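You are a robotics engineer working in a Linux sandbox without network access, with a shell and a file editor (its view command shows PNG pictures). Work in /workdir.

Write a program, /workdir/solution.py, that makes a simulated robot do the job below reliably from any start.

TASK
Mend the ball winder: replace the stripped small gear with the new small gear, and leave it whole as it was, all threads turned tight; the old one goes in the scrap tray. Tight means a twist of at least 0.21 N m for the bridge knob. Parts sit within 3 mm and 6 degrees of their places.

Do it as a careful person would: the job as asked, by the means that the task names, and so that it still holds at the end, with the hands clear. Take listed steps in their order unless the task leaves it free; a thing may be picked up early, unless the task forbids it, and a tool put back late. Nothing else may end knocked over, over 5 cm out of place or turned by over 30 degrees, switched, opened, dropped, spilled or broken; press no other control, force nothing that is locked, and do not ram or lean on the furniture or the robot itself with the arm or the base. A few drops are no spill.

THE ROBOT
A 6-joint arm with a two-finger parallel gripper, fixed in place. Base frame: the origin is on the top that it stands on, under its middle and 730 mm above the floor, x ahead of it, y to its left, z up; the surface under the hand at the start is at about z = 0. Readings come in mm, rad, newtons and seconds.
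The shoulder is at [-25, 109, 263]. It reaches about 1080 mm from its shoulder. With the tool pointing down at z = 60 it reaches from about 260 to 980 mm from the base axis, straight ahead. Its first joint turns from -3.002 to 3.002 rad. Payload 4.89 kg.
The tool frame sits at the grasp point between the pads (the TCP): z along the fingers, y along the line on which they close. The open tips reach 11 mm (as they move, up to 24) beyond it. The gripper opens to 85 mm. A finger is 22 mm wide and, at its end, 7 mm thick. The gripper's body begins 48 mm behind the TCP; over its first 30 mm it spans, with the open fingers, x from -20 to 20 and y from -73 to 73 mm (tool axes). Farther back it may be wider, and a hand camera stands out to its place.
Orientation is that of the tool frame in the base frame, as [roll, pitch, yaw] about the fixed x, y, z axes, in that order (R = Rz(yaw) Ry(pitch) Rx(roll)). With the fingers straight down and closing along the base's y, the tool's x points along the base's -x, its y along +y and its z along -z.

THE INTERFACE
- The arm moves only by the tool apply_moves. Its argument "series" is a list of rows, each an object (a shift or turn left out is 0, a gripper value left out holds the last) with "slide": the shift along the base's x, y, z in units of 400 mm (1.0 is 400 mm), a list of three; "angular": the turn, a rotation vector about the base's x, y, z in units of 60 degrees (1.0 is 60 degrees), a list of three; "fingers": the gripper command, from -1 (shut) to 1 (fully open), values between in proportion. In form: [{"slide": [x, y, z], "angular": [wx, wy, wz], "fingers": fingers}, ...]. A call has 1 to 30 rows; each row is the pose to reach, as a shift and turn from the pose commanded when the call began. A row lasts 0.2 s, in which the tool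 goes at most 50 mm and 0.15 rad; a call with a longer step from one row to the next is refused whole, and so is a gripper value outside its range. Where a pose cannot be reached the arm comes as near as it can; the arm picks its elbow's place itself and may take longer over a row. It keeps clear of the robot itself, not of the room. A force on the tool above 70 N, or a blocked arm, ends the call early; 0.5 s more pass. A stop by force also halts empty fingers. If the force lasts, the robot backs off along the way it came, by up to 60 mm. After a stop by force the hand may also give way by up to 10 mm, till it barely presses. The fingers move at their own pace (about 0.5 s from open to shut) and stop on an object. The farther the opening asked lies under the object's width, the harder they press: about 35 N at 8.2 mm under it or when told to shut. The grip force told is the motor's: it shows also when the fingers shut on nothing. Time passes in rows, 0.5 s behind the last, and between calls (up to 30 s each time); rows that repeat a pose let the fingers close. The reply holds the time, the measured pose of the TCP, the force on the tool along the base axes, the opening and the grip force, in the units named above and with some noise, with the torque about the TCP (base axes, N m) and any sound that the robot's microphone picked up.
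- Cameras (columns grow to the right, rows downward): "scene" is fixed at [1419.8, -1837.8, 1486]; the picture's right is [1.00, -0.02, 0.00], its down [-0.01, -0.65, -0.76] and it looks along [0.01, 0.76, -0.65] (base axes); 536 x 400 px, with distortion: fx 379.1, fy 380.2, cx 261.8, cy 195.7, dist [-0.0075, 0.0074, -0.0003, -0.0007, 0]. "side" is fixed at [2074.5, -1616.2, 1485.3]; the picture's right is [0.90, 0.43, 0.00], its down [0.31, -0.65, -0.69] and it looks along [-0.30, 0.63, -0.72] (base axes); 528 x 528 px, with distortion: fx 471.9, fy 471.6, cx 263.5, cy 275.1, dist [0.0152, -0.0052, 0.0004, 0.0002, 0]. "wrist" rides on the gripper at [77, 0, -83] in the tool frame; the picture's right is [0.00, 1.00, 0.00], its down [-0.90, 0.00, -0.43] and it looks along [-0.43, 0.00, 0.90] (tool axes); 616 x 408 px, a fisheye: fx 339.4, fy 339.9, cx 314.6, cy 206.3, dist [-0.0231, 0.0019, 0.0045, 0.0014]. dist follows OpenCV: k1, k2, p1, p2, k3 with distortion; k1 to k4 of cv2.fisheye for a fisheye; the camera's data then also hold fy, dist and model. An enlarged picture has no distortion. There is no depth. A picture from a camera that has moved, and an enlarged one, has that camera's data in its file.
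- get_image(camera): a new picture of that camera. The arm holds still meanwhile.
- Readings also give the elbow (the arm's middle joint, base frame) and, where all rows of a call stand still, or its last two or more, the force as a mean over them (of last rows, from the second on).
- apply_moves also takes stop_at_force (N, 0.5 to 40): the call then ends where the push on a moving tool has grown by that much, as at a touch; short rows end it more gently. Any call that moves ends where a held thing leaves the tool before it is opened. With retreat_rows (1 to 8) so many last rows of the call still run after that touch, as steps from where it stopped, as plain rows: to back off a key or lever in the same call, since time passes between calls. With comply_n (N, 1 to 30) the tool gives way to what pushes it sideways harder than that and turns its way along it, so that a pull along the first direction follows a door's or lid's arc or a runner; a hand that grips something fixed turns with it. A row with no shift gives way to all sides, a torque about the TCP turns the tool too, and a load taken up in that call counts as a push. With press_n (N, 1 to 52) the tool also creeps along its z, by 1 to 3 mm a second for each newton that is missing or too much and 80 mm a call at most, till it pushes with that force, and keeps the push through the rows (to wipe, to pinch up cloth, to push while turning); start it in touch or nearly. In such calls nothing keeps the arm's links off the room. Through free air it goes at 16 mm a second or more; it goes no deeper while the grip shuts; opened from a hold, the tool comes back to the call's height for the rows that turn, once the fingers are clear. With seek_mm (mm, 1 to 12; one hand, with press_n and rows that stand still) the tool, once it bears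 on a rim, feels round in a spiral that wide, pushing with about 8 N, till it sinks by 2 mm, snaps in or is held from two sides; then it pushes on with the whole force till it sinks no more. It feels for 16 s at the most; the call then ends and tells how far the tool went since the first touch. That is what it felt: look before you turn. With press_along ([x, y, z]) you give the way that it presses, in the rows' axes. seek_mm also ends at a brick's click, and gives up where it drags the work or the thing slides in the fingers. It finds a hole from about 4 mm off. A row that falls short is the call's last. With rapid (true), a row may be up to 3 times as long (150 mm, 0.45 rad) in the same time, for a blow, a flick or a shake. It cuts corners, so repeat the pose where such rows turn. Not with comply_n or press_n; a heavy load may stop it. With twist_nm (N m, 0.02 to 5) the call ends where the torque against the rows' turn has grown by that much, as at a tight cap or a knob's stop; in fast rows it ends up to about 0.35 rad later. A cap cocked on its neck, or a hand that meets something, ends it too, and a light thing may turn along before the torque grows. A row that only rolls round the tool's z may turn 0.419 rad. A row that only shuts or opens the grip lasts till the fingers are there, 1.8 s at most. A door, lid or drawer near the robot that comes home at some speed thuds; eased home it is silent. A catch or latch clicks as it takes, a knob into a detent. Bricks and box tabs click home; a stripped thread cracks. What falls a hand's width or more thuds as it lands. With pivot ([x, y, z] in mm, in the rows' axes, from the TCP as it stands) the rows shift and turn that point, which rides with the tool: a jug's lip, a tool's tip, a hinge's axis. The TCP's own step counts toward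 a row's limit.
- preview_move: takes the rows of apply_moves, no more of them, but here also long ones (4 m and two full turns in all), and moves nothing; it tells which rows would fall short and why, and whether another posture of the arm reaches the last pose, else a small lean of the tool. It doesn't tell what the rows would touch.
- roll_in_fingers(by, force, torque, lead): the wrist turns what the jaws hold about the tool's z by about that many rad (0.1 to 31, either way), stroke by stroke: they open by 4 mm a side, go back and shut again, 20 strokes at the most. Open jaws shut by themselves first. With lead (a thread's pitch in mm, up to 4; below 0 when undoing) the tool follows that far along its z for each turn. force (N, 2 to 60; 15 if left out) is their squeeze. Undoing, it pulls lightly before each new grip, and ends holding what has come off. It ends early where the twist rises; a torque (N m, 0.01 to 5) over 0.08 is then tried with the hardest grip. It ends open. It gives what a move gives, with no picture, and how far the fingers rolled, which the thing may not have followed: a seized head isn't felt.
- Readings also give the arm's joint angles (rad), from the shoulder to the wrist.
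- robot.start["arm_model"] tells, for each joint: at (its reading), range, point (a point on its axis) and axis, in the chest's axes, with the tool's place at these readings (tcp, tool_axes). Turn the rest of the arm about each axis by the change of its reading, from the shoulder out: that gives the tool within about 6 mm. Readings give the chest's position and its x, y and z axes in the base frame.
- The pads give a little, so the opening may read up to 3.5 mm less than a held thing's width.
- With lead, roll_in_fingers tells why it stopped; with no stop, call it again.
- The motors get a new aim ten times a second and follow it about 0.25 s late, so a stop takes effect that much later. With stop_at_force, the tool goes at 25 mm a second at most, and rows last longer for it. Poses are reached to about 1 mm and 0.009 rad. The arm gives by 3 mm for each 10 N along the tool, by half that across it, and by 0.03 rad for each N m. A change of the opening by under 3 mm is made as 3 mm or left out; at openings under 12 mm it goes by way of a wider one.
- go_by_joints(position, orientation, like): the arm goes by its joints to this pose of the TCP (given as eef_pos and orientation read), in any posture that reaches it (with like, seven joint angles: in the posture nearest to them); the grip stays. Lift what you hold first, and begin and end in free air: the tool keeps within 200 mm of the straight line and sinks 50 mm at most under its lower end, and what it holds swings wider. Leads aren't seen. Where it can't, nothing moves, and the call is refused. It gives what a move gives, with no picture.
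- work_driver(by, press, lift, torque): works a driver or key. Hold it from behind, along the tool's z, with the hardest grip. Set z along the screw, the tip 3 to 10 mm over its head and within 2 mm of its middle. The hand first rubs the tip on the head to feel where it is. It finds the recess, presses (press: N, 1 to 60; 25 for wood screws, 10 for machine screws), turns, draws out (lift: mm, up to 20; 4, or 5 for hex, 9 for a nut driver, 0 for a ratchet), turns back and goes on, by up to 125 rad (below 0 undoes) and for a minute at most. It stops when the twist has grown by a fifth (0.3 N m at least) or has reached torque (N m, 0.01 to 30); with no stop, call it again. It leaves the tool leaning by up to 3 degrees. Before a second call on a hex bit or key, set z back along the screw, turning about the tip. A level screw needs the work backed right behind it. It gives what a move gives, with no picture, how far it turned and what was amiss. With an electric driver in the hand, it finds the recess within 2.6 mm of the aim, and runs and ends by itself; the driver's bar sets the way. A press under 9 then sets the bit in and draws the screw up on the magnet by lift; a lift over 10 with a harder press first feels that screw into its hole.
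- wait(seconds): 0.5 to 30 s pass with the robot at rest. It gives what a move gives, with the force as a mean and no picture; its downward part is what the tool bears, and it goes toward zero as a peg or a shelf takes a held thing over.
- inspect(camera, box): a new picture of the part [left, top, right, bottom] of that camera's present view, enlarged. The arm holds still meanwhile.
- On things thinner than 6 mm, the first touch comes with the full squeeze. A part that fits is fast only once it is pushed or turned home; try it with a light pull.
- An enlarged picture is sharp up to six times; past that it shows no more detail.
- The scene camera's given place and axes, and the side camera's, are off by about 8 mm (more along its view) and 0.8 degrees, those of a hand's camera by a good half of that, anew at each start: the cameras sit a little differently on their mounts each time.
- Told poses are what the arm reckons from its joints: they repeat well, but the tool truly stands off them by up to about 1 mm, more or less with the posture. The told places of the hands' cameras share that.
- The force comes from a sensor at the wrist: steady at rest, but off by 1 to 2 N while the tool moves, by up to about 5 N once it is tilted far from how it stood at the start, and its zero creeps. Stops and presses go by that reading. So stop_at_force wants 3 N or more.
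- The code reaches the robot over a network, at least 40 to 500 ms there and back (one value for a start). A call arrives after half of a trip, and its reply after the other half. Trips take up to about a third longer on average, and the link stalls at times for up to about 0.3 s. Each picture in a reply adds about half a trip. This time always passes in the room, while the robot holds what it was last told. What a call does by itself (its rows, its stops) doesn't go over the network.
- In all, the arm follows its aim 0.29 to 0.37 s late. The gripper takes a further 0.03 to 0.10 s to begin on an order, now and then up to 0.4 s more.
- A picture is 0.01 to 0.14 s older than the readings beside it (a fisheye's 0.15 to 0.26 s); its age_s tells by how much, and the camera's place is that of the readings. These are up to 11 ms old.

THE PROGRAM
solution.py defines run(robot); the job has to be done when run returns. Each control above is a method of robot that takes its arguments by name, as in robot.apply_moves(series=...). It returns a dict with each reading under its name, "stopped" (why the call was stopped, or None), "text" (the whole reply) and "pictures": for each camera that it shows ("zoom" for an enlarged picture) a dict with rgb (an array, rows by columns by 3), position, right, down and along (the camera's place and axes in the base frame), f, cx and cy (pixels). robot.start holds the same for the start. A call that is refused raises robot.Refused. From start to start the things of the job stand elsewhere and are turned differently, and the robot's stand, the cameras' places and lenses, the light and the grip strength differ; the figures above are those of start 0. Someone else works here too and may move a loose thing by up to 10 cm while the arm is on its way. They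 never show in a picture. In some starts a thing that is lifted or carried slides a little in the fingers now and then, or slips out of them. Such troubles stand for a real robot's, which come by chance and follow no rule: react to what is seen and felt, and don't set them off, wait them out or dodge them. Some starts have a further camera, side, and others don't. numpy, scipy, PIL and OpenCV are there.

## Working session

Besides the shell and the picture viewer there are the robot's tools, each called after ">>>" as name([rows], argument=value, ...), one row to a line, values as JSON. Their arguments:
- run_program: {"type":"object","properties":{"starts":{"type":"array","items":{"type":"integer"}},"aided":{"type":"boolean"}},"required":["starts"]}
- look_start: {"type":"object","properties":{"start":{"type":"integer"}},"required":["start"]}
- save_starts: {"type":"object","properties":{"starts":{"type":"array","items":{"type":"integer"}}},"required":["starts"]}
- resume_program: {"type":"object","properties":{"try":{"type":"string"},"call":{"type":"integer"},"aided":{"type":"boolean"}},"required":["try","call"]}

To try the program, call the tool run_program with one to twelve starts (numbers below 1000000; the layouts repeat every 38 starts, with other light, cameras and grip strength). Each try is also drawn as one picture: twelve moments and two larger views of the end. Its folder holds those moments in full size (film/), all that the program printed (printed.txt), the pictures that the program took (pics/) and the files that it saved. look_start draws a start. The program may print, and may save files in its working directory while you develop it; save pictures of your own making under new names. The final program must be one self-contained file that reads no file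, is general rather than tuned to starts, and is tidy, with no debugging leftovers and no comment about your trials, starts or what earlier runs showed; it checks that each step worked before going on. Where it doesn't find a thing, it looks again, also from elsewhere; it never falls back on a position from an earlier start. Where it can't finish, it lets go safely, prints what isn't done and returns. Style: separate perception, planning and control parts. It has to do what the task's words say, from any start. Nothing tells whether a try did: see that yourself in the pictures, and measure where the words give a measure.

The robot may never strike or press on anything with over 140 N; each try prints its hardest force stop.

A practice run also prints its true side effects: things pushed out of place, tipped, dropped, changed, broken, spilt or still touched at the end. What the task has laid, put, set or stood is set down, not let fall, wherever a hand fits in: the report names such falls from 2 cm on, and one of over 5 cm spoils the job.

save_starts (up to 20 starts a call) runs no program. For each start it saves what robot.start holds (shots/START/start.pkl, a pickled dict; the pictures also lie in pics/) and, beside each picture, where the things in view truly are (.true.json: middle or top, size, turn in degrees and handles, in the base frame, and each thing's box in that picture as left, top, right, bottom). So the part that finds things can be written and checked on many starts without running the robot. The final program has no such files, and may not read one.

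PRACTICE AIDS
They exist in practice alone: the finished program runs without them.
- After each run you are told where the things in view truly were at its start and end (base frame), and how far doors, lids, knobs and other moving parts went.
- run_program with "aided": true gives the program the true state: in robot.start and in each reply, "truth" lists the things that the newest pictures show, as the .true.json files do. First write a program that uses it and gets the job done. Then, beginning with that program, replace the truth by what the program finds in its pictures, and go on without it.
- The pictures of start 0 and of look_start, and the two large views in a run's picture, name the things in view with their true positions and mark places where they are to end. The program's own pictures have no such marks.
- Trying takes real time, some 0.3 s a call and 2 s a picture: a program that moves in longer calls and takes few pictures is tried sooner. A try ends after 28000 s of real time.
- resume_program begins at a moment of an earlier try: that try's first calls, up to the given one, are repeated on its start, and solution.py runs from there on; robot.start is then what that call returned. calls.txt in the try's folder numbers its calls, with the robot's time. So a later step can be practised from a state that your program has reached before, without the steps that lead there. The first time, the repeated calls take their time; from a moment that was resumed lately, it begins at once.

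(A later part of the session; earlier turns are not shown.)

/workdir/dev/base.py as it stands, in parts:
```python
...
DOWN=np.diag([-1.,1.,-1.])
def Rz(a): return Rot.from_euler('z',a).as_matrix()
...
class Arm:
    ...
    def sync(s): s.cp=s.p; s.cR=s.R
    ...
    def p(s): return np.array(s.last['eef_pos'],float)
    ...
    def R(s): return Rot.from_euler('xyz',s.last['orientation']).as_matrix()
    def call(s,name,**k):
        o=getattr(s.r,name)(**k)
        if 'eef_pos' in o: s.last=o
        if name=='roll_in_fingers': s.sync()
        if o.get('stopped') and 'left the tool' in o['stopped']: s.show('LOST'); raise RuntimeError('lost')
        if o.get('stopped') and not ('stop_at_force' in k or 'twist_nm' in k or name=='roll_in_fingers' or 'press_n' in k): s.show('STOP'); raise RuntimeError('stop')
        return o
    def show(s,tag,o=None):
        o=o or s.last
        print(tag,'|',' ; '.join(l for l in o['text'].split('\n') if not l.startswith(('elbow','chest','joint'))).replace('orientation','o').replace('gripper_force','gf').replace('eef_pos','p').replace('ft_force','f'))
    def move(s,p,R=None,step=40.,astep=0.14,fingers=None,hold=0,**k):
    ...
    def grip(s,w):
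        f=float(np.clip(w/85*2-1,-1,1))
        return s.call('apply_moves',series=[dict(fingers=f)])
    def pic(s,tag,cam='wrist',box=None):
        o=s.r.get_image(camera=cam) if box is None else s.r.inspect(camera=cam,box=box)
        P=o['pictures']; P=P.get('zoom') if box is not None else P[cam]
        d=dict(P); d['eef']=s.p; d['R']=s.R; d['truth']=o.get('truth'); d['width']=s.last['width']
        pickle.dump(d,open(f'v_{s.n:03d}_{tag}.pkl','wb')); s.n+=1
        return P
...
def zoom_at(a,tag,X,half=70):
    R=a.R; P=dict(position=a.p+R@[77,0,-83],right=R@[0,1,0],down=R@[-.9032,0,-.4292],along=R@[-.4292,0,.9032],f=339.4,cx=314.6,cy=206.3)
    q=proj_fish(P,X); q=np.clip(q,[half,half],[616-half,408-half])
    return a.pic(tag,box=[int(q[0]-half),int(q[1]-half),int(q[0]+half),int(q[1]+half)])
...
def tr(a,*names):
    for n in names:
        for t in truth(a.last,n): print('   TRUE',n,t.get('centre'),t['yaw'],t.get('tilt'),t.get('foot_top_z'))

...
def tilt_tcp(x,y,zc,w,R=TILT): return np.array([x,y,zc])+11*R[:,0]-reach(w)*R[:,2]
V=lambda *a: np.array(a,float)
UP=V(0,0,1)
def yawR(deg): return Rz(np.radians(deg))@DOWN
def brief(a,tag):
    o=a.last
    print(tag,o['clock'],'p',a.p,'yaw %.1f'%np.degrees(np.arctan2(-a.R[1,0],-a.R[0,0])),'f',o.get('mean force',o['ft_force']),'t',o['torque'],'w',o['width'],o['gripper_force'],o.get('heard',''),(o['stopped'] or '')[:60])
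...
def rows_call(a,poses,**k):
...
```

View /tmp/m.png

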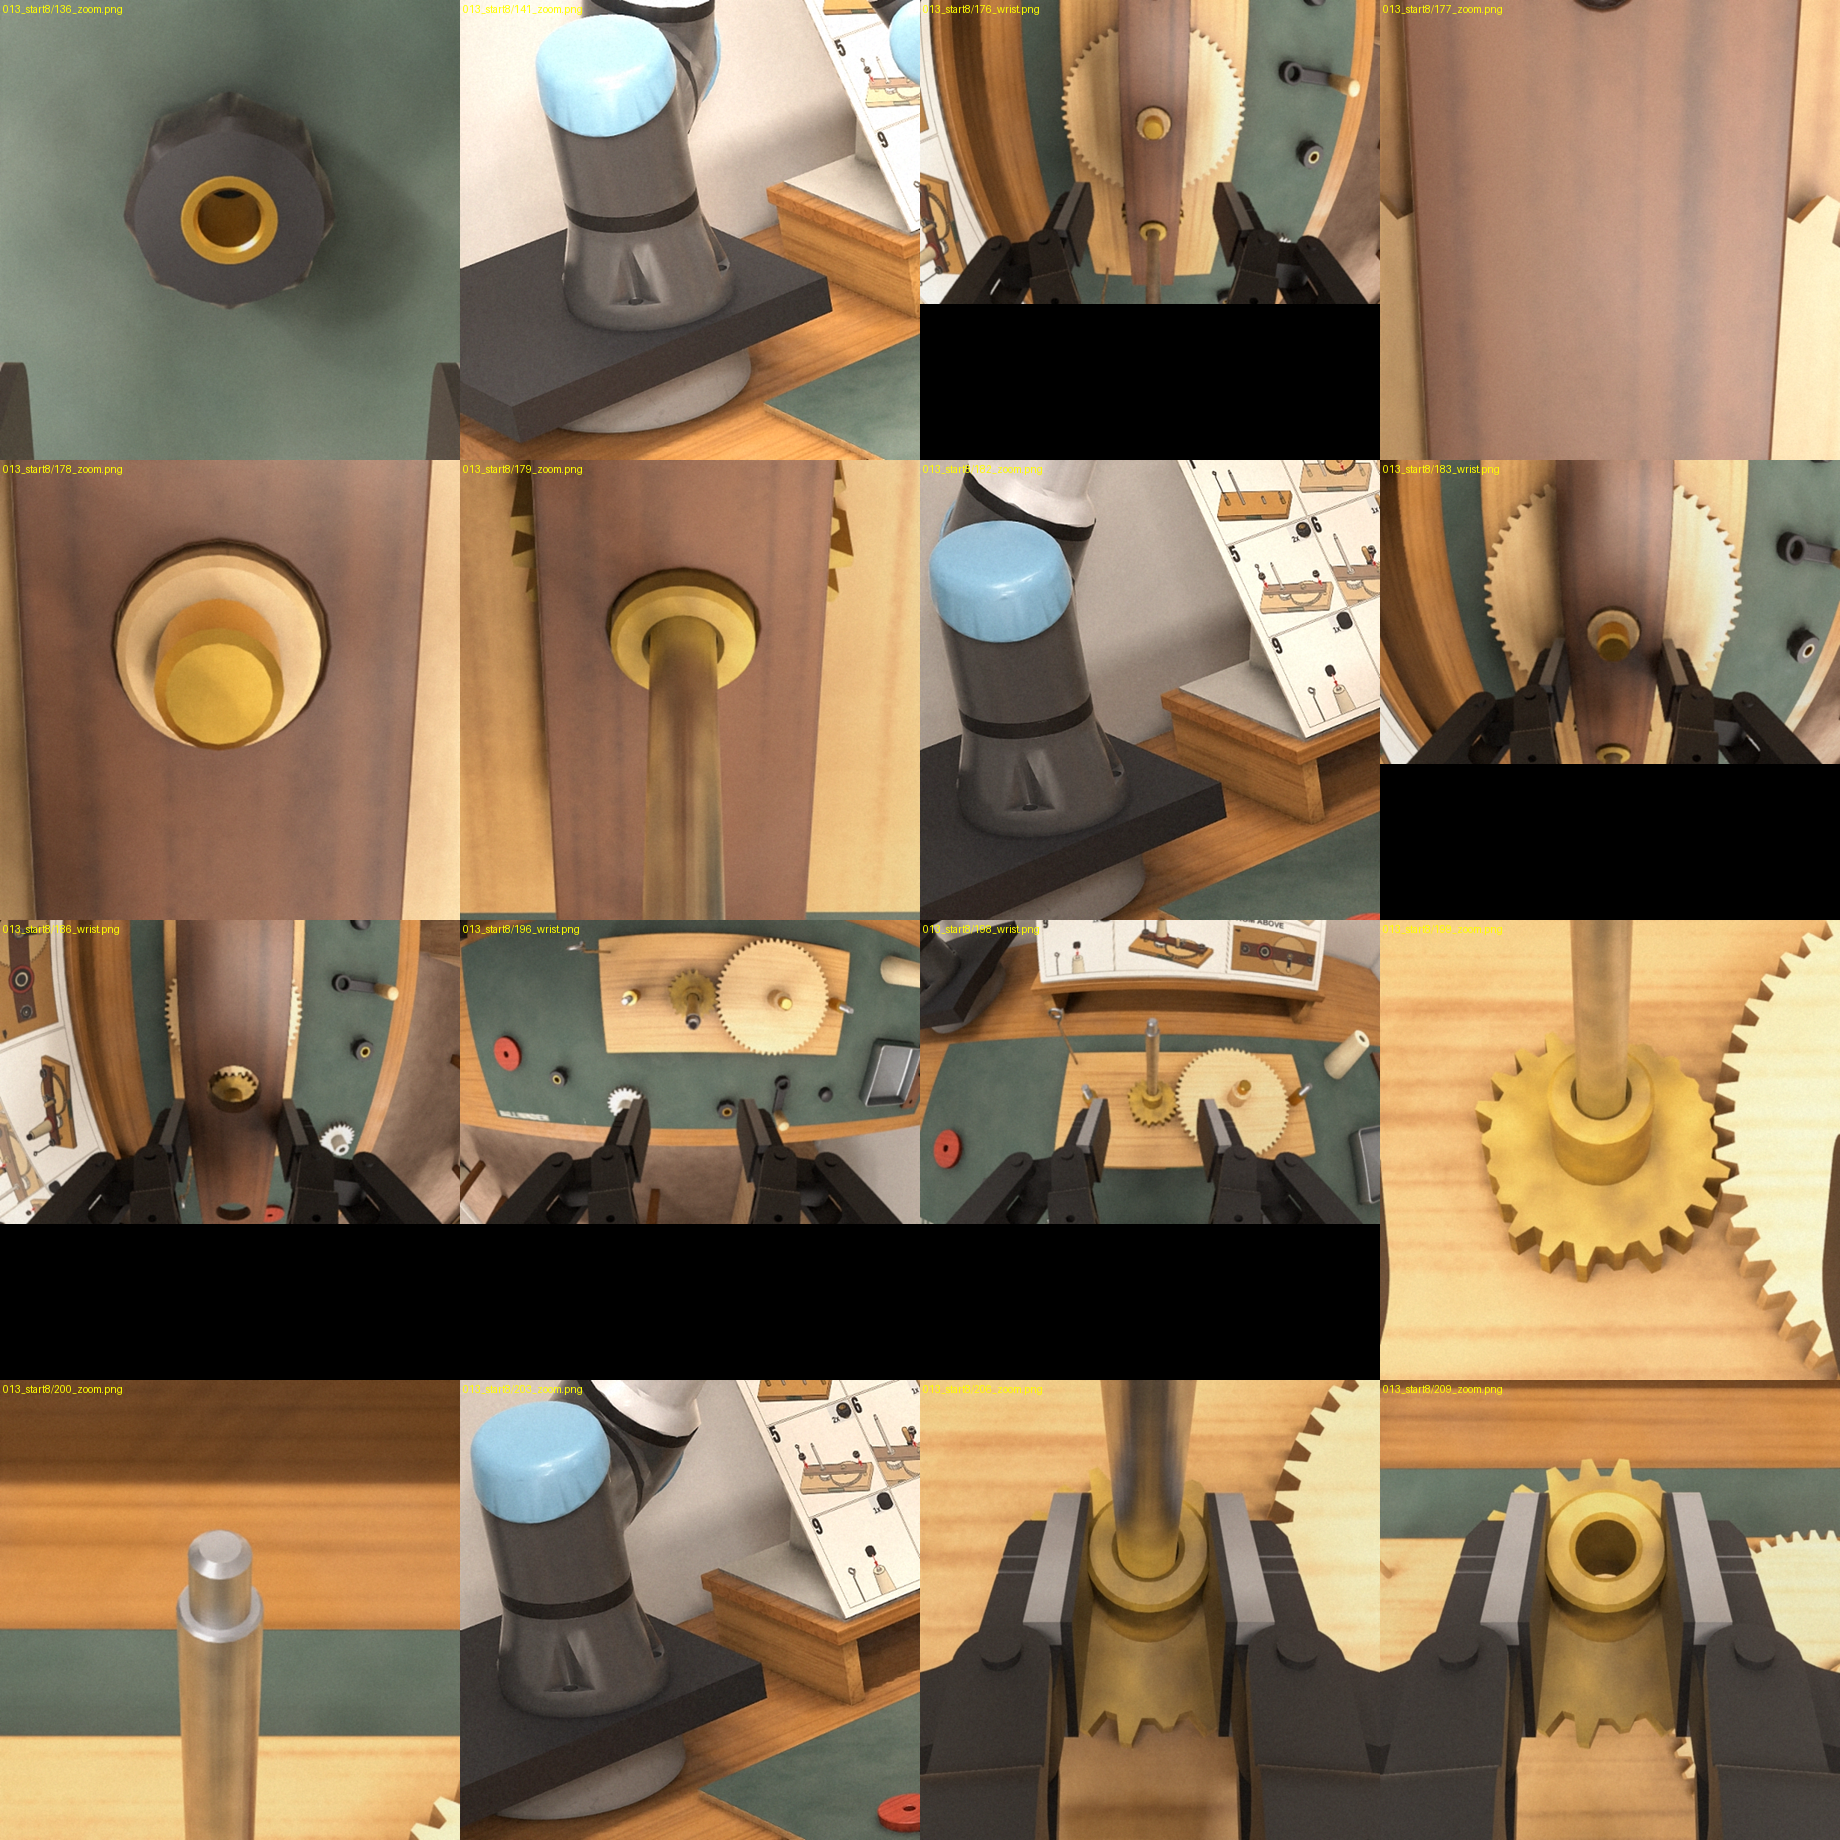

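```bash
cd /workdir && tail -3 runs/013*/calls.txt; cat > dev/e1.py <<'E'
def run(robot):
    a=Arm(robot); brief(a,'start')
    g=tilt_tcp(264,430,48.5,20)
    def rot(): return np.round(Rot.from_matrix(a.R@TILT.T).as_rotvec(),3)
    def back(dx,dy):
        a.move(V(a.cp[0],a.cp[1],g[2]+147),step=8); a.move(g+V(dx,dy,146),TILT,hold=1)
    for dx,dy in ((0,1),(0,2),(-2,0)):
        back(dx,dy)
        a.move(a.cp-30*UP,step=3,stop_at_force=14); brief(a,f'plain {dx} {dy} depth {g[2]+142-a.p[2]:.1f} {rot()}')
    for dx,dy in ((0,1),(0,2),(-2,0)):
        back(dx,dy)
        a.move(a.cp-30*UP,step=3,stop_at_force=12,comply_n=1.5); brief(a,f'comply {dx} {dy} depth {g[2]+142-a.p[2]:.1f} {rot()}'); a.sync()
    for dx,dy in ((0,2),(-2,0),(3,2)):
        back(dx,dy); a.move(a.cp-3*UP)
        a.call('apply_moves',series=[{}]*10,press_n=6,press_along=[0,0,-1],comply_n=1.5); a.sync(); a.show(f'press {dx} {dy} depth {g[2]+142-a.p[2]:.1f} {rot()}')
    for dx,dy in ((0,2),(-2,0),(3,2)):
        back(dx,dy); a.move(a.cp-3*UP)
        a.call('apply_moves',series=[{}]*3,press_n=8,press_along=[0,0,-1],seek_mm=5); a.sync(); a.show(f'seek {dx} {dy} depth {g[2]+142-a.p[2]:.1f} {rot()}')
    back(0,0); zoom_at(a,'gear',[265,430,210],100); tr(a,'stripped small gear','ball winder base')
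E
cat dev/base.py dev/e1.py > solution.py
```

```text
196 478.8 s apply_moves
197 480.1 s apply_moves
198 480.3 s inspect
```

>>> resume_program(try="013_start8", call=197, aided=true)

```text
start 8: the program ran to its end; ended at 585 s after 45 calls; force stops 0; side effects: winder worn is still touched; picture: runs/014_start8/film.png
truly, at the start (base frame, mm): wooden gear middle [265.0, 525.0, 58.0], turned 90.0 degrees; new small gear middle [424.0, 334.0, 27.0], turned 14.0 degrees; gear bridge middle [265.0, 486.0, 61.0], turned 90.0 degrees; platter middle [265.0, 430.0, 75.0], turned 90.0 degrees; winding cone middle [265.0, 430.0, 122.0], turned 90.0 degrees; bridge knob middle [265.0, 362.0, 75.0], turned 90.0 degrees; bridge knob middle [265.0, 610.0, 75.0], turned 90.0 degrees; winder crank middle [288.0, 525.0, 95.0], turned 90.0 degrees; end cap middle [265.0, 430.0, 174.0], turned 90.0 degrees; stripped small gear middle [265.0, 430.0, 52.0], turned 90.0 degrees; winder scrap top [370.0, 770.0, 13.0], turned 90.0 degrees; ball winder leaflet middle [7.0, 480.0, 213.0], turned 90.0 degrees; ball winder base middle [265.0, 475.0, 93.0], turned 90.0 degrees; ball winder kit board middle [310.0, 480.0, 5.0], turned 90.0 degrees
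truly, at the end (base frame, mm): wooden gear middle [265.0, 525.0, 58.0], turned 90.0 degrees; new small gear middle [424.0, 334.0, 27.0], turned 14.0 degrees; gear bridge middle [310.0, 870.0, 14.0], turned 180.0 degrees; platter middle [339.0, 130.0, 14.0], turned 90.0 degrees; winding cone middle [200.0, 730.0, 51.0], turned 90.0 degrees; winder crank middle [414.0, 560.0, 33.0], turned 90.0 degrees; stripped small gear middle [265.0, 430.0, 198.0], turned 90.0 degrees; winder scrap top [370.0, 770.0, 13.0], turned 90.0 degrees; ball winder base middle [265.0, 475.0, 93.0], turned 90.0 degrees; ball winder kit board middle [310.0, 480.0, 5.0], turned 90.0 degrees; ball winder leaflet middle [7.0, 480.0, 213.0], turned 90.0 degrees; scrap tray middle [370.0, 770.0, 23.0], turned 90.0 degrees
 485.2 p [277.6 430.3 187.5] yaw -0.3 f [-0.3, -1.0, 0.1] t [-0.36, 0.05, 0.32] w 22.1 42.8  
plain 0 2 depth 25.9 [-0.004  0.     0.001] 491.0 p [277.5 430.4 187.6] yaw -0.3 f [-0.3, -1.9, 1.1] t [-0.3, 0.0, 0.23] w 22.1 42.2  
plain -2 0 depth 25.5 [ 0.001 -0.005 -0.002] 496.8 p [276.9 429.8 188. ] yaw -0.0 f [4.5, 2.0, 0.9] t [-0.18, -0.16, 0.17] w 22.1 42.7  
comply 0 1 depth 26.1 [ 0.     0.    -0.002] 502.6 p [277.5 430.1 187.4] yaw -0.1 f [-0.1, 1.6, -0.4] t [-0.2, 0.0, 0.19] w 22.1 42.8  
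comply 0 2 depth 10.4 [-0.003  0.007 -0.001] 507.8 p [277.2 431.8 203.1] yaw -0.3 f [0.7, 2.1, -0.2] t [-0.25, 0.17, 0.24] w 22.1 43.1  stopped in row 8: the force on the tool changed by as much a
comply -2 0 depth 25.5 [-0.002 -0.007 -0.001] 513.3 p [277.  429.8 188. ] yaw -0.2 f [0.6, 1.9, -1.2] t [-0.21, 0.07, 0.19] w 22.1 42.9  
press 0 2 depth 10.3 [ 0.004  0.009 -0.001] | clock: 520.2 ; p: [277.4, 431.5, 203.2] ; o: [3.135, -0.969, -3.137] ; f: [-1.3, 2.0, 9.9] ; mean force: [-0.25, 1.27, 1.49] ; torque: [-0.34, 0.14, 0.28] ; width: 22.1 ; gf: 43.2
press -2 0 depth 13.0 [-0.005 -0.011  0.   ] | clock: 526.7 ; p: [276.8, 430.0, 200.5] ; o: [-3.133, -0.949, 3.135] ; f: [2.6, 0.9, -0.3] ; mean force: [1.04, 1.37, 0.43] ; torque: [-0.21, -0.04, 0.17] ; width: 22.1 ; gf: 42.5
press 3 2 depth 10.1 [0.002 0.007 0.001] | clock: 533.4 ; p: [279.0, 431.0, 203.4] ; o: [3.138, -0.967, -3.138] ; f: [-0.5, 1.5, 6.3] ; mean force: [-0.66, 1.02, 0.73] ; torque: [-0.27, 0.22, 0.22] ; width: 22.1 ; gf: 42.8
seek 0 2 depth 80.4 [-0.001  0.     0.01 ] | clock: 548.8 ; p: [277.3, 430.2, 133.1] ; o: [-3.14, -0.96, -3.133] ; f: [-0.4, 1.8, -0.8] ; mean force: [-0.04, 1.03, 0.54] ; torque: [-0.21, 0.03, 0.19] ; width: 22.1 ; gf: 42.7 ; the tool went since the first touch: [-0.2, -1.7, -70.3]
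seek -2 0 depth 78.0 [-0.001 -0.005  0.003] | clock: 565.6 ; p: [277.0, 429.5, 135.5] ; o: [-3.14, -0.955, -3.14] ; f: [-0.2, 1.6, -0.8] ; mean force: [0.79, 1.66, 0.59] ; torque: [-0.18, 0.02, 0.17] ; width: 22.1 ; gf: 43.0 ; the tool went since the first touch: [1.2, -1.1, -68.0]
seek 3 2 depth 61.3 [0.    0.007 0.022] | clock: 580.5 ; p: [277.5, 430.3, 152.2] ; o: [3.141, -0.967, -3.119] ; f: [-0.1, 2.0, -0.9] ; mean force: [-0.63, 1.15, 0.59] ; torque: [-0.23, 0.06, 0.23] ; width: 22.1 ; gf: 42.8 ; the tool went since the first touch: [-2.1, -2.0, -59.5]
   TRUE stripped small gear [265.0, 430.0, 198.0] 90.0 0 [180.0, 217.0]
   TRUE ball winder base [265.0, 475.0, 93.0] 90.0 0 [9.0, 176.0]
```

```bash
cd /workdir; cat runs/014*/printed.txt
```

```text
start 480.1 p [277.5 430.4 221.8] yaw -0.1 f [0.2, 1.5, -1.0] t [-0.17, 0.1, 0.15] w 22.1 43.2  
plain 0 1 depth 26.0 [-0.004  0.    -0.   ] 485.2 p [277.6 430.3 187.5] yaw -0.3 f [-0.3, -1.0, 0.1] t [-0.36, 0.05, 0.32] w 22.1 42.8  
plain 0 2 depth 25.9 [-0.004  0.     0.001] 491.0 p [277.5 430.4 187.6] yaw -0.3 f [-0.3, -1.9, 1.1] t [-0.3, 0.0, 0.23] w 22.1 42.2  
plain -2 0 depth 25.5 [ 0.001 -0.005 -0.002] 496.8 p [276.9 429.8 188. ] yaw -0.0 f [4.5, 2.0, 0.9] t [-0.18, -0.16, 0.17] w 22.1 42.7  
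comply 0 1 depth 26.1 [ 0.     0.    -0.002] 502.6 p [277.5 430.1 187.4] yaw -0.1 f [-0.1, 1.6, -0.4] t [-0.2, 0.0, 0.19] w 22.1 42.8  
comply 0 2 depth 10.4 [-0.003  0.007 -0.001] 507.8 p [277.2 431.8 203.1] yaw -0.3 f [0.7, 2.1, -0.2] t [-0.25, 0.17, 0.24] w 22.1 43.1  stopped in row 8: the force on the tool changed by as much a
comply -2 0 depth 25.5 [-0.002 -0.007 -0.001] 513.3 p [277.  429.8 188. ] yaw -0.2 f [0.6, 1.9, -1.2] t [-0.21, 0.07, 0.19] w 22.1 42.9  
press 0 2 depth 10.3 [ 0.004  0.009 -0.001] | clock: 520.2 ; p: [277.4, 431.5, 203.2] ; o: [3.135, -0.969, -3.137] ; f: [-1.3, 2.0, 9.9] ; mean force: [-0.25, 1.27, 1.49] ; torque: [-0.34, 0.14, 0.28] ; width: 22.1 ; gf: 43.2
press -2 0 depth 13.0 [-0.005 -0.011  0.   ] | clock: 526.7 ; p: [276.8, 430.0, 200.5] ; o: [-3.133, -0.949, 3.135] ; f: [2.6, 0.9, -0.3] ; mean force: [1.04, 1.37, 0.43] ; torque: [-0.21, -0.04, 0.17] ; width: 22.1 ; gf: 42.5
press 3 2 depth 10.1 [0.002 0.007 0.001] | clock: 533.4 ; p: [279.0, 431.0, 203.4] ; o: [3.138, -0.967, -3.138] ; f: [-0.5, 1.5, 6.3] ; mean force: [-0.66, 1.02, 0.73] ; torque: [-0.27, 0.22, 0.22] ; width: 22.1 ; gf: 42.8
seek 0 2 depth 80.4 [-0.001  0.     0.01 ] | clock: 548.8 ; p: [277.3, 430.2, 133.1] ; o: [-3.14, -0.96, -3.133] ; f: [-0.4, 1.8, -0.8] ; mean force: [-0.04, 1.03, 0.54] ; torque: [-0.21, 0.03, 0.19] ; width: 22.1 ; gf: 42.7 ; the tool went since the first touch: [-0.2, -1.7, -70.3]
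seek -2 0 depth 78.0 [-0.001 -0.005  0.003] | clock: 565.6 ; p: [277.0, 429.5, 135.5] ; o: [-3.14, -0.955, -3.14] ; f: [-0.2, 1.6, -0.8] ; mean force: [0.79, 1.66, 0.59] ; torque: [-0.18, 0.02, 0.17] ; width: 22.1 ; gf: 43.0 ; the tool went since the first touch: [1.2, -1.1, -68.0]
seek 3 2 depth 61.3 [0.    0.007 0.022] | clock: 580.5 ; p: [277.5, 430.3, 152.2] ; o: [3.141, -0.967, -3.119] ; f: [-0.1, 2.0, -0.9] ; mean force: [-0.63, 1.15, 0.59] ; torque: [-0.23, 0.06, 0.23] ; width: 22.1 ; gf: 42.8 ; the tool went since the first touch: [-2.1, -2.0, -59.5]
   TRUE stripped small gear [265.0, 430.0, 198.0] 90.0 0 [180.0, 217.0]
   TRUE ball winder base [265.0, 475.0, 93.0] 90.0 0 [9.0, 176.0]
```

```bash
cd /workdir && cat >> dev/base.py <<'E'
def setdown(a,x,y,z,R=None):
    a.move([x,y,a.cp[2]],R,step=30); a.move([x,y,z+7],step=30); a.move([x,y,z-6],step=2,stop_at_force=4); brief(a,'set')
def stroke_on(a,x,y,z,sweep=np.radians(130),slow=False,first=False):
    n=int(np.ceil(sweep/0.41)); P=V(x,y,z); L=[]
    dz=1.25*sweep/2/np.pi
    L+=[(P,0,None),(P,0,38)]
    L+=[(P,sweep*i/n,None) for i in range(1,n+1)]+[(P,sweep,None),(P,sweep,0),(P-UP*(dz+1),sweep,None)]
    if slow:
        rows_call(a,L); a.move(a.cp,yawR(25),astep=0.08,twist_nm=0.12); return z-dz
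    L+=[(P-UP*(dz+1),sweep*i/n,None) for i in range(n-1,-1,-1)]
    L+=[(P-UP*(dz+1),0,None)]*2
    rows_call(a,L); return z-dz
E
cat > dev/e1.py <<'E'
def run(robot):
    a=Arm(robot); brief(a,'start'); a.cR=TILT
    g=tilt_tcp(264,430,48.5,20)
    q=tilt_tcp(369,770,27.5,20)
    a.move(q*[1,1,0]+UP*a.cp[2],step=30); a.move(q+60*UP,step=30,hold=1); a.pic('tray'); setdown(a,*q); a.grip(40); a.move(a.cp+V(30,0,50),step=15,hold=1); a.pic('tray'); tr(a,'stripped small gear','scrap tray')
    q=tilt_tcp(423,334,23.5,20)
    a.move(a.cp+130*UP); a.move(q+V(40,0,160)); a.move(q+V(40,0,50),hold=1); zoom_at(a,'new',[424,334,30],80)
    a.move(q,step=15,hold=1); a.grip(0); brief(a,'new'); a.move(q+175*UP,step=20); a.move(g+V(25,0,160),step=25,hold=1); a.pic('new'); zoom_at(a,'new',[290,430,210],110)
    a.move(g+146*UP,hold=1); a.move(g+115*UP,step=3,stop_at_force=14); brief(a,'in')
    a.move(g+25*UP,step=10); a.move(g-5*UP,step=2,stop_at_force=8); brief(a,'seat'); a.grip(40); a.move(g+V(50,0,40),step=15,hold=1); zoom_at(a,'new',[265,430,50],80); tr(a,'new small gear','wooden gear')
    a.move(g+V(80,0,160)); a.move([330,700,230],DOWN); a.move([290,870,130],fingers=60,hold=1); a.pic('bridge')
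    a.move([290,870,30.5],step=20,hold=1); a.grip(0); a.move([290,870,205],step=20); a.move([265,505,205],yawR(-90),step=25,hold=1); a.pic('bridge'); tr(a,'gear bridge')
    a.move([265,505,180],step=4,stop_at_force=8); brief(a,'b1'); a.move([265,505,110],step=10,hold=1); a.pic('bridge');  zoom_at(a,'hub',[265,525,95],70)
    a.move([265,505,72],step=2,stop_at_force=14); brief(a,'b2'); a.grip(60); a.move([265,505,220],hold=1); a.pic('bridge'); tr(a,'gear bridge')
    a.move([430,480,220],yawR(90),fingers=40); a.move([430,480,39.5],step=25,hold=1); a.grip(0); a.move([430,480,130],step=20); a.move([265,610,130],yawR(25),step=25,hold=1)
    zoom_at(a,'knob',[265,610,105],90)
    a.move([265,610,112]); a.move([265,610,95],step=1.5,stop_at_force=5); brief(a,'stud'); tr(a,'bridge knob')
    a.move(a.cp-UP,hold=2); brief(a,'push')
    z=a.p[2]
    a.move(a.cp,yawR(-105),astep=0.149,hold=2); brief(a,'first')
    a.move(a.p+3*UP,hold=2); brief(a,'pull'); a.move(a.cp-4*UP,hold=2); brief(a,'push')
    z=a.p[2]; a.grip(38); a.move(a.cp,yawR(25),astep=0.149)
    for i in range(22):
        z=stroke_on(a,265,610,z,slow=i>=12); brief(a,f's{i} z={z:.1f}')
        if a.last['stopped']: break
    zoom_at(a,'knob',[265,610,80],90); tr(a,'bridge knob')
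    for i in range(14):
        a.move(a.cp,Rz(-0.04)@a.cR,hold=2); brief(a,'tight')
    zoom_at(a,'knob',[265,610,80],90); tr(a,'bridge knob','ball winder base')
E
cat dev/base.py dev/e1.py > solution.py
```

```text
(no output)
```

>>> resume_program(try="013_start8", call=197, aided=true)

```text
start 8: the program crashed; ended at 499 s after 12 calls; force stops 1, the hardest at 72 N; side effects: winder board is still touched; picture: runs/015_start8/film.png
truly, at the start (base frame, mm): wooden gear middle [265.0, 525.0, 58.0], turned 90.0 degrees; new small gear middle [424.0, 334.0, 27.0], turned 14.0 degrees; gear bridge middle [265.0, 486.0, 61.0], turned 90.0 degrees; platter middle [265.0, 430.0, 75.0], turned 90.0 degrees; winding cone middle [265.0, 430.0, 122.0], turned 90.0 degrees; bridge knob middle [265.0, 362.0, 75.0], turned 90.0 degrees; bridge knob middle [265.0, 610.0, 75.0], turned 90.0 degrees; winder crank middle [288.0, 525.0, 95.0], turned 90.0 degrees; end cap middle [265.0, 430.0, 174.0], turned 90.0 degrees; stripped small gear middle [265.0, 430.0, 52.0], turned 90.0 degrees; winder scrap top [370.0, 770.0, 13.0], turned 90.0 degrees; ball winder leaflet middle [7.0, 480.0, 213.0], turned 90.0 degrees; ball winder base middle [265.0, 475.0, 93.0], turned 90.0 degrees; ball winder kit board middle [310.0, 480.0, 5.0], turned 90.0 degrees
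truly, at the end (base frame, mm): wooden gear middle [265.0, 525.0, 58.0], turned 90.0 degrees; new small gear middle [424.0, 334.0, 27.0], turned 14.0 degrees; gear bridge middle [310.0, 870.0, 14.0], turned 180.0 degrees; platter middle [340.0, 130.0, 14.0], turned 90.0 degrees; winding cone middle [200.0, 730.0, 51.0], turned 90.0 degrees; bridge knob middle [380.0, 230.0, 18.0], turned 158.0 degrees; bridge knob middle [430.0, 480.0, 18.0], turned 157.0 degrees; winder crank middle [414.0, 560.0, 33.0], turned 90.0 degrees; stripped small gear middle [354.0, 736.0, 44.0], turned 86.0 degrees; winder scrap top [371.0, 770.0, 13.0], turned 90.0 degrees; ball winder kit board middle [310.0, 480.0, 5.0], turned 90.0 degrees; ball winder base middle [265.0, 475.0, 93.0], turned 90.0 degrees
start 480.1 p [277.5 430.4 221.8] yaw -0.1 f [0.2, 1.5, -1.0] t [-0.17, 0.1, 0.15] w 22.1 43.2  
set 489.2 p [367.2 722.6  71.2] yaw -0.3 f [-0.6, 1.5, 4.4] t [-0.21, 0.2, 0.17] w 22.1 42.6  stopped in row 3: the force on the tool changed by as much a
   TRUE stripped small gear [354.0, 736.0, 44.0] 86.0 46 [12.0, 77.0]
   TRUE scrap tray [371.0, 770.0, 23.0] 90.0 0 [9.0, 37.0]
STOP | clock: 499.3 ; p: [461.1, 285.1, 30.8] ; o: [3.14, -0.984, 3.135] ; f: [-0.7, 4.3, 5.7] ; torque: [-0.23, 0.1, 0.11] ; width: 33.6 ; gf: 0.0 ; stops so far: 1, the hardest at 72 N ; stopped in row 4: the force on the tool passed its limit at 72 N (the readings are from after the stop); the commanded pose is now the measured one
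Traceback (most recent call last):
  File "solution.py", line 133, in run
    a.move(a.cp+130*UP); a.move(q+V(40,0,160)); a.move(q+V(40,0,50),hold=1); zoom_at(a,'new',[424,334,30],80)
                                                ~~~~~~^^^^^^^^^^^^^^^^^^^^^
  File "solution.py", line 36, in move
    o=s.call('apply_moves',series=rows,**k)
  File "solution.py", line 20, in call
    if o.get('stopped') and not ('stop_at_force' in k or 'twist_nm' in k or name=='roll_in_fingers' or 'press_n' in k): s.show('STOP'); raise RuntimeError('stop')
                                                                                                                                        ^^^^^^^^^^^^^^^^^^^^^^^^^^
RuntimeError: stop
```

```bash
cd /workdir; head -c 4500 runs/015*/printed.txt; ls runs/015*/pics/*png
```

```text
start 480.1 p [277.5 430.4 221.8] yaw -0.1 f [0.2, 1.5, -1.0] t [-0.17, 0.1, 0.15] w 22.1 43.2  
set 489.2 p [367.2 722.6  71.2] yaw -0.3 f [-0.6, 1.5, 4.4] t [-0.21, 0.2, 0.17] w 22.1 42.6  stopped in row 3: the force on the tool changed by as much a
   TRUE stripped small gear [354.0, 736.0, 44.0] 86.0 46 [12.0, 77.0]
   TRUE scrap tray [371.0, 770.0, 23.0] 90.0 0 [9.0, 37.0]
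STOP | clock: 499.3 ; p: [461.1, 285.1, 30.8] ; o: [3.14, -0.984, 3.135] ; f: [-0.7, 4.3, 5.7] ; torque: [-0.23, 0.1, 0.11] ; width: 33.6 ; gf: 0.0 ; stops so far: 1, the hardest at 72 N ; stopped in row 4: the force on the tool passed its limit at 72 N (the readings are from after the stop); the commanded pose is now the measured one
Traceback (most recent call last):
  File "solution.py", line 133, in run
    a.move(a.cp+130*UP); a.move(q+V(40,0,160)); a.move(q+V(40,0,50),hold=1); zoom_at(a,'new',[424,334,30],80)
                                                ~~~~~~^^^^^^^^^^^^^^^^^^^^^
  File "solution.py", line 36, in move
    o=s.call('apply_moves',series=rows,**k)
  File "solution.py", line 20, in call
    if o.get('stopped') and not ('stop_at_force' in k or 'twist_nm' in k or name=='roll_in_fingers' or 'press_n' in k): s.show('STOP'); raise RuntimeError('stop')
                                                                                                                                        ^^^^^^^^^^^^^^^^^^^^^^^^^^
RuntimeError: stop
runs/015_start8/pics/247_wrist.png
runs/015_start8/pics/253_wrist.png
```

```bash
cd /workdir && python3 - <<'E'
s=open('dev/base.py').read()
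s=s.replace("""        if name=='roll_in_fingers': s.sync()
""","""        if name=='roll_in_fingers': s.sync()
        if name=='apply_moves' and 'out of reach' in o['text']: s.show('REACH'); print(o.keys()); raise RuntimeError('reach')
""")
open('dev/base.py','w').write(s)
s=open('dev/e1.py').read()
s=s.replace("""    q=tilt_tcp(369,770,27.5,20)
    a.move(q*[1,1,0]+UP*a.cp[2],step=30)""","""    for ph in (0,-15,-30,-45,-60):
        R=Rz(np.radians(ph))@TILT; q=tilt_tcp(369,770,27.5,20,R)
        w=Rot.from_matrix(R@a.cR.T).as_rotvec()/(np.pi/3)
        o=robot.preview_move(series=[dict(slide=list((q*[1,1,0]+UP*a.cp[2]-a.cp)/400),angular=list(w)),dict(slide=list((q-a.cp)/400),angular=list(w))]); print(ph,{k:v for k,v in o.items() if k!='truth'})
    R=Rz(np.radians(-45))@TILT; q=tilt_tcp(369,770,27.5,20,R)
    a.move(q*[1,1,0]+UP*a.cp[2],R,step=30)""")
s=s.replace("a.move(a.cp+130*UP); a.move(q+V(40,0,160))","a.move(a.cp+130*UP); a.move(q+V(40,0,190),TILT)")
open('dev/e1.py','w').write(s)
E
cat dev/base.py dev/e1.py > solution.py
```

```text
(no output)
```

>>> resume_program(try="013_start8", call=197, aided=true)

```text
start 8: the program ran to its end; ended at 716 s after 98 calls; force stops 0; side effects: winder knob1 is still touched; picture: runs/016_start8/film.png
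truly, at the start (base frame, mm): wooden gear middle [265.0, 525.0, 58.0], turned 90.0 degrees; new small gear middle [424.0, 334.0, 27.0], turned 14.0 degrees; gear bridge middle [265.0, 486.0, 61.0], turned 90.0 degrees; platter middle [265.0, 430.0, 75.0], turned 90.0 degrees; winding cone middle [265.0, 430.0, 122.0], turned 90.0 degrees; bridge knob middle [265.0, 362.0, 75.0], turned 90.0 degrees; bridge knob middle [265.0, 610.0, 75.0], turned 90.0 degrees; winder crank middle [288.0, 525.0, 95.0], turned 90.0 degrees; end cap middle [265.0, 430.0, 174.0], turned 90.0 degrees; stripped small gear middle [265.0, 430.0, 52.0], turned 90.0 degrees; winder scrap top [370.0, 770.0, 13.0], turned 90.0 degrees; ball winder leaflet middle [7.0, 480.0, 213.0], turned 90.0 degrees; ball winder base middle [265.0, 475.0, 93.0], turned 90.0 degrees; ball winder kit board middle [310.0, 480.0, 5.0], turned 90.0 degrees
truly, at the end (base frame, mm): wooden gear middle [265.0, 525.0, 58.0], turned 90.0 degrees; new small gear middle [265.0, 430.0, 52.0], turned 14.0 degrees; gear bridge middle [265.0, 485.0, 61.0], turned 90.0 degrees; platter middle [340.0, 130.0, 14.0], turned 90.0 degrees; winding cone middle [200.0, 730.0, 51.0], turned 90.0 degrees; bridge knob middle [265.0, 610.0, 75.0], turned 70.0 degrees; winder crank middle [414.0, 560.0, 33.0], turned 90.0 degrees; stripped small gear middle [370.0, 770.0, 31.0], turned 45.0 degrees; winder scrap top [370.0, 770.0, 13.0], turned 90.0 degrees; ball winder base middle [265.0, 475.0, 93.0], turned 90.0 degrees; ball winder kit board middle [310.0, 480.0, 5.0], turned 90.0 degrees; scrap tray middle [370.0, 770.0, 23.0], turned 90.0 degrees; ball winder leaflet middle [7.0, 480.0, 213.0], turned 90.0 degrees; small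 carding machine kit board middle [60.0, 480.0, -205.0], turned 90.0 degrees
9.3 642.5 p [263.7 609.6  98.8] yaw 25.2 f [-3.23, -0.06, 2.76] t [-0.16, -0.05, 0.02] w 26.0 43.1  
s10 z=98.8 647.9 p [263.8 609.6  98.4] yaw 24.8 f [-3.4, -0.27, 3.66] t [-0.04, -0.01, 0.0] w 26.0 42.8  
s11 z=98.4 653.3 p [263.6 609.6  98.3] yaw 25.0 f [-3.19, 0.33, 3.24] t [-0.12, 0.0, 0.02] w 26.9 42.8  
s12 z=97.9 663.8 p [263.9 609.7  97.7] yaw 25.2 f [-2.9, -0.9, 4.5] t [-0.15, 0.14, 0.01] w 26.9 42.4  
s13 z=97.5 674.4 p [263.9 609.7  97.2] yaw 25.3 f [-3.0, 0.3, 3.1] t [-0.04, -0.03, 0.01] w 27.5 42.8  
s14 z=97.0 685.1 p [263.5 609.7  96.5] yaw 25.0 f [-2.4, 0.8, 4.0] t [-0.34, 0.01, 0.02] w 27.5 43.0  
s15 z=96.6 693.8 p [264.3 609.2  96.3] yaw 85.0 f [0.1, 1.3, -0.3] t [-0.13, -0.05, -0.11] w 27.9 43.3  stopped in row 17: the torque grew by the amount asked; the 
   TRUE bridge knob [380.0, 230.0, 18.0] 158.0 0 [9.0, 27.0]
   TRUE bridge knob [265.0, 610.0, 75.0] 84.0 0 [66.0, 84.0]
tight 695.8 p [264.3 609.2  96.3] yaw 83.3 f [-0.02, 0.5, 0.26] t [-0.02, 0.11, 0.03] w 27.9 42.7  
tight 697.2 p [264.3 609.2  96.2] yaw 80.8 f [0.16, 0.96, 0.17] t [-0.2, -0.05, 0.07] w 27.9 43.2  
tight 698.7 p [264.3 609.2  96.2] yaw 78.7 f [-0.02, 0.39, 0.58] t [-0.15, -0.25, 0.16] w 27.9 42.7  
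tight 700.2 p [264.3 609.2  96.1] yaw 76.3 f [0.28, 0.34, 0.51] t [-0.1, -0.08, 0.2] w 27.9 43.1  
tight 701.7 p [264.2 609.2  96. ] yaw 74.3 f [0.18, 0.35, 0.37] t [-0.11, 0.11, 0.12] w 27.9 42.3  
tight 703.2 p [264.3 609.5  95.8] yaw 71.9 f [0.14, 0.75, 0.32] t [-0.07, 0.16, 0.1] w 27.9 42.8  
tight 704.6 p [264.3 609.5  95.7] yaw 69.5 f [0.23, 0.55, 0.2] t [0.03, 0.31, 0.02] w 27.9 42.8  
tight 706.1 p [264.3 609.5  95.7] yaw 67.2 f [0.43, 0.6, 0.54] t [-0.13, -0.22, 0.18] w 27.9 43.2  
tight 707.7 p [264.2 609.3  95.7] yaw 65.1 f [-0.24, 0.31, 0.28] t [0.04, 0.08, 0.16] w 27.9 43.0  
tight 709.2 p [264.3 609.5  95.7] yaw 62.6 f [0.42, 1.02, 0.32] t [-0.01, 0.23, 0.06] w 27.5 42.8  
tight 710.9 p [264.2 609.3  95.7] yaw 60.2 f [-0.24, 0.19, 0.05] t [-0.09, -0.08, 0.14] w 27.5 42.4  
tight 712.3 p [264.3 609.5  95.8] yaw 58.0 f [0.0, 0.87, 0.03] t [-0.17, -0.22, 0.06] w 27.3 43.1  
tight 713.8 p [264.3 609.5  95.7] yaw 55.7 f [-0.01, 0.6, 0.44] t [-0.16, -0.33, -0.04] w 27.3 42.3  
tight 715.2 p [264.3 609.5  95.7] yaw 53.4 f [0.07, 0.8, 0.55] t [-0.16, -0.3, -0.09] w 26.9 42.8  
   TRUE bridge knob [380.0, 230.0, 18.0] 158.0 0 [9.0, 27.0]
   TRUE bridge knob [265.0, 610.0, 75.0] 70.0 0 [66.0, 84.0]
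   TRUE ball winder base [265.0, 475.0, 93.0] 90.0 0 [9.0, 176.0]
```

```bash
cd /workdir; head -c 7500 runs/016*/printed.txt; ls runs/016*/pics/*png
```

```text
start 480.1 p [277.5 430.4 221.8] yaw -0.1 f [0.2, 1.5, -1.0] t [-0.17, 0.1, 0.15] w 22.1 43.2  
0 {'stopped': None, 'text': 'would fall short: row 1, 2 (row 1: joint 3 at its end (1 is at the shoulder); short by 49.0 mm and 0.0 rad; no clear posture reaches the last pose from here; it does with the tool turned by [0.297, 0.0, -0.436] rad about the base axes)', 'would fall short': 'row 1, 2 (row 1: joint 3 at its end (1 is at the shoulder); short by 49.0 mm and 0.0 rad; no clear posture reaches the last pose from here; it does with the tool turned by [0.297, 0.0, -0.436] rad about the base axes)', 'pictures': {}}
-15 {'stopped': None, 'text': 'every row is in reach', 'every row is in reach': '', 'pictures': {}}
-30 {'stopped': None, 'text': 'every row is in reach', 'every row is in reach': '', 'pictures': {}}
-45 {'stopped': None, 'text': 'every row is in reach', 'every row is in reach': '', 'pictures': {}}
-60 {'stopped': None, 'text': 'every row is in reach', 'every row is in reach': '', 'pictures': {}}
set 491.3 p [378.1 760.4  50.1] yaw -44.7 f [-1.0, 2.0, -0.5] t [-0.18, -0.01, 0.06] w 22.1 42.5  stopped in row 7: the force on the tool changed by as much a
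   TRUE stripped small gear [370.0, 770.0, 31.0] 45.0 0 [13.0, 49.0]
   TRUE scrap tray [370.0, 770.0, 23.0] 90.0 0 [9.0, 37.0]
new 505.3 p [436.4 333.6  46.7] yaw 0.3 f [0.11, 1.66, 0.05] t [-0.21, 0.01, 0.23] w 22.1 42.4  
in 515.5 p [277.6 430.1 186.4] yaw 0.2 f [-0.2, 2.1, -1.2] t [-0.24, 0.09, 0.22] w 22.1 42.5  
seat 522.2 p [277.4 429.9  71.9] yaw 0.2 f [0.5, 1.9, 0.6] t [-0.21, 0.03, 0.21] w 22.1 42.8  stopped in row 15: the force on the tool changed by as much 
   TRUE new small gear [265.0, 430.0, 52.0] 14.0 0 [34.0, 70.0]
   TRUE wooden gear [265.0, 525.0, 58.0] 90.0 0 [34.0, 81.0]
   TRUE gear bridge [265.0, 485.0, 189.0] 90.0 0 [184.0, 194.0]
b1 545.9 p [264.3 504.9 179.8] yaw -89.9 f [-0.3, 0.8, -0.3] t [-0.1, -0.07, -0.01] w 44.1 42.4  
b2 552.6 p [264.2 504.7  91.1] yaw -89.9 f [-0.5, 0.7, 0.0] t [-0.05, -0.07, 0.0] w 44.1 42.6  stopped in row 14: the force on the tool changed by as much 
   TRUE gear bridge [265.0, 485.0, 61.0] 90.0 0 [56.0, 66.0]
stud 574.3 p [264.4 609.7 104.2] yaw 25.1 f [0.4, 0.8, 0.6] t [-0.07, 0.04, -0.01] w 26.0 42.9  stopped in row 8: the force on the tool changed by as much a
   TRUE bridge knob [380.0, 230.0, 18.0] 158.0 0 [9.0, 27.0]
   TRUE bridge knob [264.0, 610.0, 83.0] 93.0 0 [74.0, 92.0]
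push 575.7 p [264.4 609.7 104.2] yaw 25.1 f [-0.45, -0.03, 2.91] t [-0.06, 0.01, 0.0] w 26.0 43.1  
first 580.2 p [264.  609.4 103.8] yaw -105.3 f [-3.27, 0.15, 0.82] t [-0.09, -0.02, 0.02] w 26.0 42.6  
pull 581.7 p [264.  609.4 103.8] yaw -105.2 f [0.21, 2.3, -7.4] t [-0.11, -0.01, -0.04] w 26.0 42.7  
push 583.2 p [264.  609.4 103.8] yaw -105.1 f [-0.82, -0.32, 0.25] t [-0.16, -0.06, -0.04] w 26.0 42.7  
s0 z=103.3 593.7 p [263.9 609.7 103.6] yaw 24.9 f [-3.15, -0.04, 2.96] t [-0.09, -0.04, 0.02] w 27.3 42.9  
s1 z=102.9 599.1 p [263.9 609.7 103.2] yaw 24.9 f [-3.02, 0.25, 3.13] t [-0.13, 0.01, 0.01] w 27.5 42.7  
s2 z=102.4 604.5 p [263.7 609.7 102.7] yaw 24.9 f [-3.6, 0.28, 2.83] t [-0.22, 0.06, 0.0] w 27.9 42.9  
s3 z=102.0 610.0 p [263.7 609.7 102.6] yaw 25.3 f [-3.4, 0.54, 2.73] t [-0.16, 0.0, 0.0] w 27.9 42.4  
s4 z=101.5 615.4 p [263.8 609.9 101.8] yaw 24.8 f [-3.21, -0.01, 3.34] t [-0.05, 0.05, -0.01] w 27.5 43.2  
s5 z=101.1 620.8 p [263.8 609.5 100.9] yaw 25.1 f [-3.57, 0.09, 2.89] t [-0.17, -0.1, 0.01] w 27.3 42.8  
s6 z=100.6 626.2 p [263.9 609.5 100.3] yaw 24.9 f [-3.41, 0.43, 2.96] t [-0.13, 0.0, -0.01] w 26.0 42.9  
s7 z=100.2 631.6 p [263.7 609.4 100.3] yaw 24.9 f [-3.26, -0.07, 2.95] t [-0.16, -0.04, 0.02] w 25.6 42.9  
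s8 z=99.7 637.0 p [264.1 609.6  99.5] yaw 24.8 f [-3.11, 0.38, 3.29] t [-0.36, -0.06, 0.01] w 26.0 42.6  
s9 z=99.3 642.5 p [263.7 609.6  98.8] yaw 25.2 f [-3.23, -0.06, 2.76] t [-0.16, -0.05, 0.02] w 26.0 43.1  
s10 z=98.8 647.9 p [263.8 609.6  98.4] yaw 24.8 f [-3.4, -0.27, 3.66] t [-0.04, -0.01, 0.0] w 26.0 42.8  
s11 z=98.4 653.3 p [263.6 609.6  98.3] yaw 25.0 f [-3.19, 0.33, 3.24] t [-0.12, 0.0, 0.02] w 26.9 42.8  
s12 z=97.9 663.8 p [263.9 609.7  97.7] yaw 25.2 f [-2.9, -0.9, 4.5] t [-0.15, 0.14, 0.01] w 26.9 42.4  
s13 z=97.5 674.4 p [263.9 609.7  97.2] yaw 25.3 f [-3.0, 0.3, 3.1] t [-0.04, -0.03, 0.01] w 27.5 42.8  
s14 z=97.0 685.1 p [263.5 609.7  96.5] yaw 25.0 f [-2.4, 0.8, 4.0] t [-0.34, 0.01, 0.02] w 27.5 43.0  
s15 z=96.6 693.8 p [264.3 609.2  96.3] yaw 85.0 f [0.1, 1.3, -0.3] t [-0.13, -0.05, -0.11] w 27.9 43.3  stopped in row 17: the torque grew by the amount asked; the 
   TRUE bridge knob [380.0, 230.0, 18.0] 158.0 0 [9.0, 27.0]
   TRUE bridge knob [265.0, 610.0, 75.0] 84.0 0 [66.0, 84.0]
tight 695.8 p [264.3 609.2  96.3] yaw 83.3 f [-0.02, 0.5, 0.26] t [-0.02, 0.11, 0.03] w 27.9 42.7  
tight 697.2 p [264.3 609.2  96.2] yaw 80.8 f [0.16, 0.96, 0.17] t [-0.2, -0.05, 0.07] w 27.9 43.2  
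tight 698.7 p [264.3 609.2  96.2] yaw 78.7 f [-0.02, 0.39, 0.58] t [-0.15, -0.25, 0.16] w 27.9 42.7  
tight 700.2 p [264.3 609.2  96.1] yaw 76.3 f [0.28, 0.34, 0.51] t [-0.1, -0.08, 0.2] w 27.9 43.1  
tight 701.7 p [264.2 609.2  96. ] yaw 74.3 f [0.18, 0.35, 0.37] t [-0.11, 0.11, 0.12] w 27.9 42.3  
tight 703.2 p [264.3 609.5  95.8] yaw 71.9 f [0.14, 0.75, 0.32] t [-0.07, 0.16, 0.1] w 27.9 42.8  
tight 704.6 p [264.3 609.5  95.7] yaw 69.5 f [0.23, 0.55, 0.2] t [0.03, 0.31, 0.02] w 27.9 42.8  
tight 706.1 p [264.3 609.5  95.7] yaw 67.2 f [0.43, 0.6, 0.54] t [-0.13, -0.22, 0.18] w 27.9 43.2  
tight 707.7 p [264.2 609.3  95.7] yaw 65.1 f [-0.24, 0.31, 0.28] t [0.04, 0.08, 0.16] w 27.9 43.0  
tight 709.2 p [264.3 609.5  95.7] yaw 62.6 f [0.42, 1.02, 0.32] t [-0.01, 0.23, 0.06] w 27.5 42.8  
tight 710.9 p [264.2 609.3  95.7] yaw 60.2 f [-0.24, 0.19, 0.05] t [-0.09, -0.08, 0.14] w 27.5 42.4  
tight 712.3 p [264.3 609.5  95.8] yaw 58.0 f [0.0, 0.87, 0.03] t [-0.17, -0.22, 0.06] w 27.3 43.1  
tight 713.8 p [264.3 609.5  95.7] yaw 55.7 f [-0.01, 0.6, 0.44] t [-0.16, -0.33, -0.04] w 27.3 42.3  
tight 715.2 p [264.3 609.5  95.7] yaw 53.4 f [0.07, 0.8, 0.55] t [-0.16, -0.3, -0.09] w 26.9 42.8  
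   TRUE bridge knob [380.0, 230.0, 18.0] 158.0 0 [9.0, 27.0]
   TRUE bridge knob [265.0, 610.0, 75.0] 70.0 0 [66.0, 84.0]
   TRUE ball winder base [265.0, 475.0, 93.0] 90.0 0 [9.0, 176.0]
runs/016_start8/pics/252_wrist.png
runs/016_start8/pics/258_wrist.png
runs/016_start8/pics/262_zoom.png
runs/016_start8/pics/268_wrist.png
runs/016_start8/pics/269_zoom.png
runs/016_start8/pics/276_zoom.png
runs/016_start8/pics/281_wrist.png
runs/016_start8/pics/286_wrist.png
runs/016_start8/pics/289_wrist.png
runs/016_start8/pics/290_zoom.png
runs/016_start8/pics/294_wrist.png
runs/016_start8/pics/301_zoom.png
runs/016_start8/pics/333_zoom.png
runs/016_start8/pics/349_zoom.png
```

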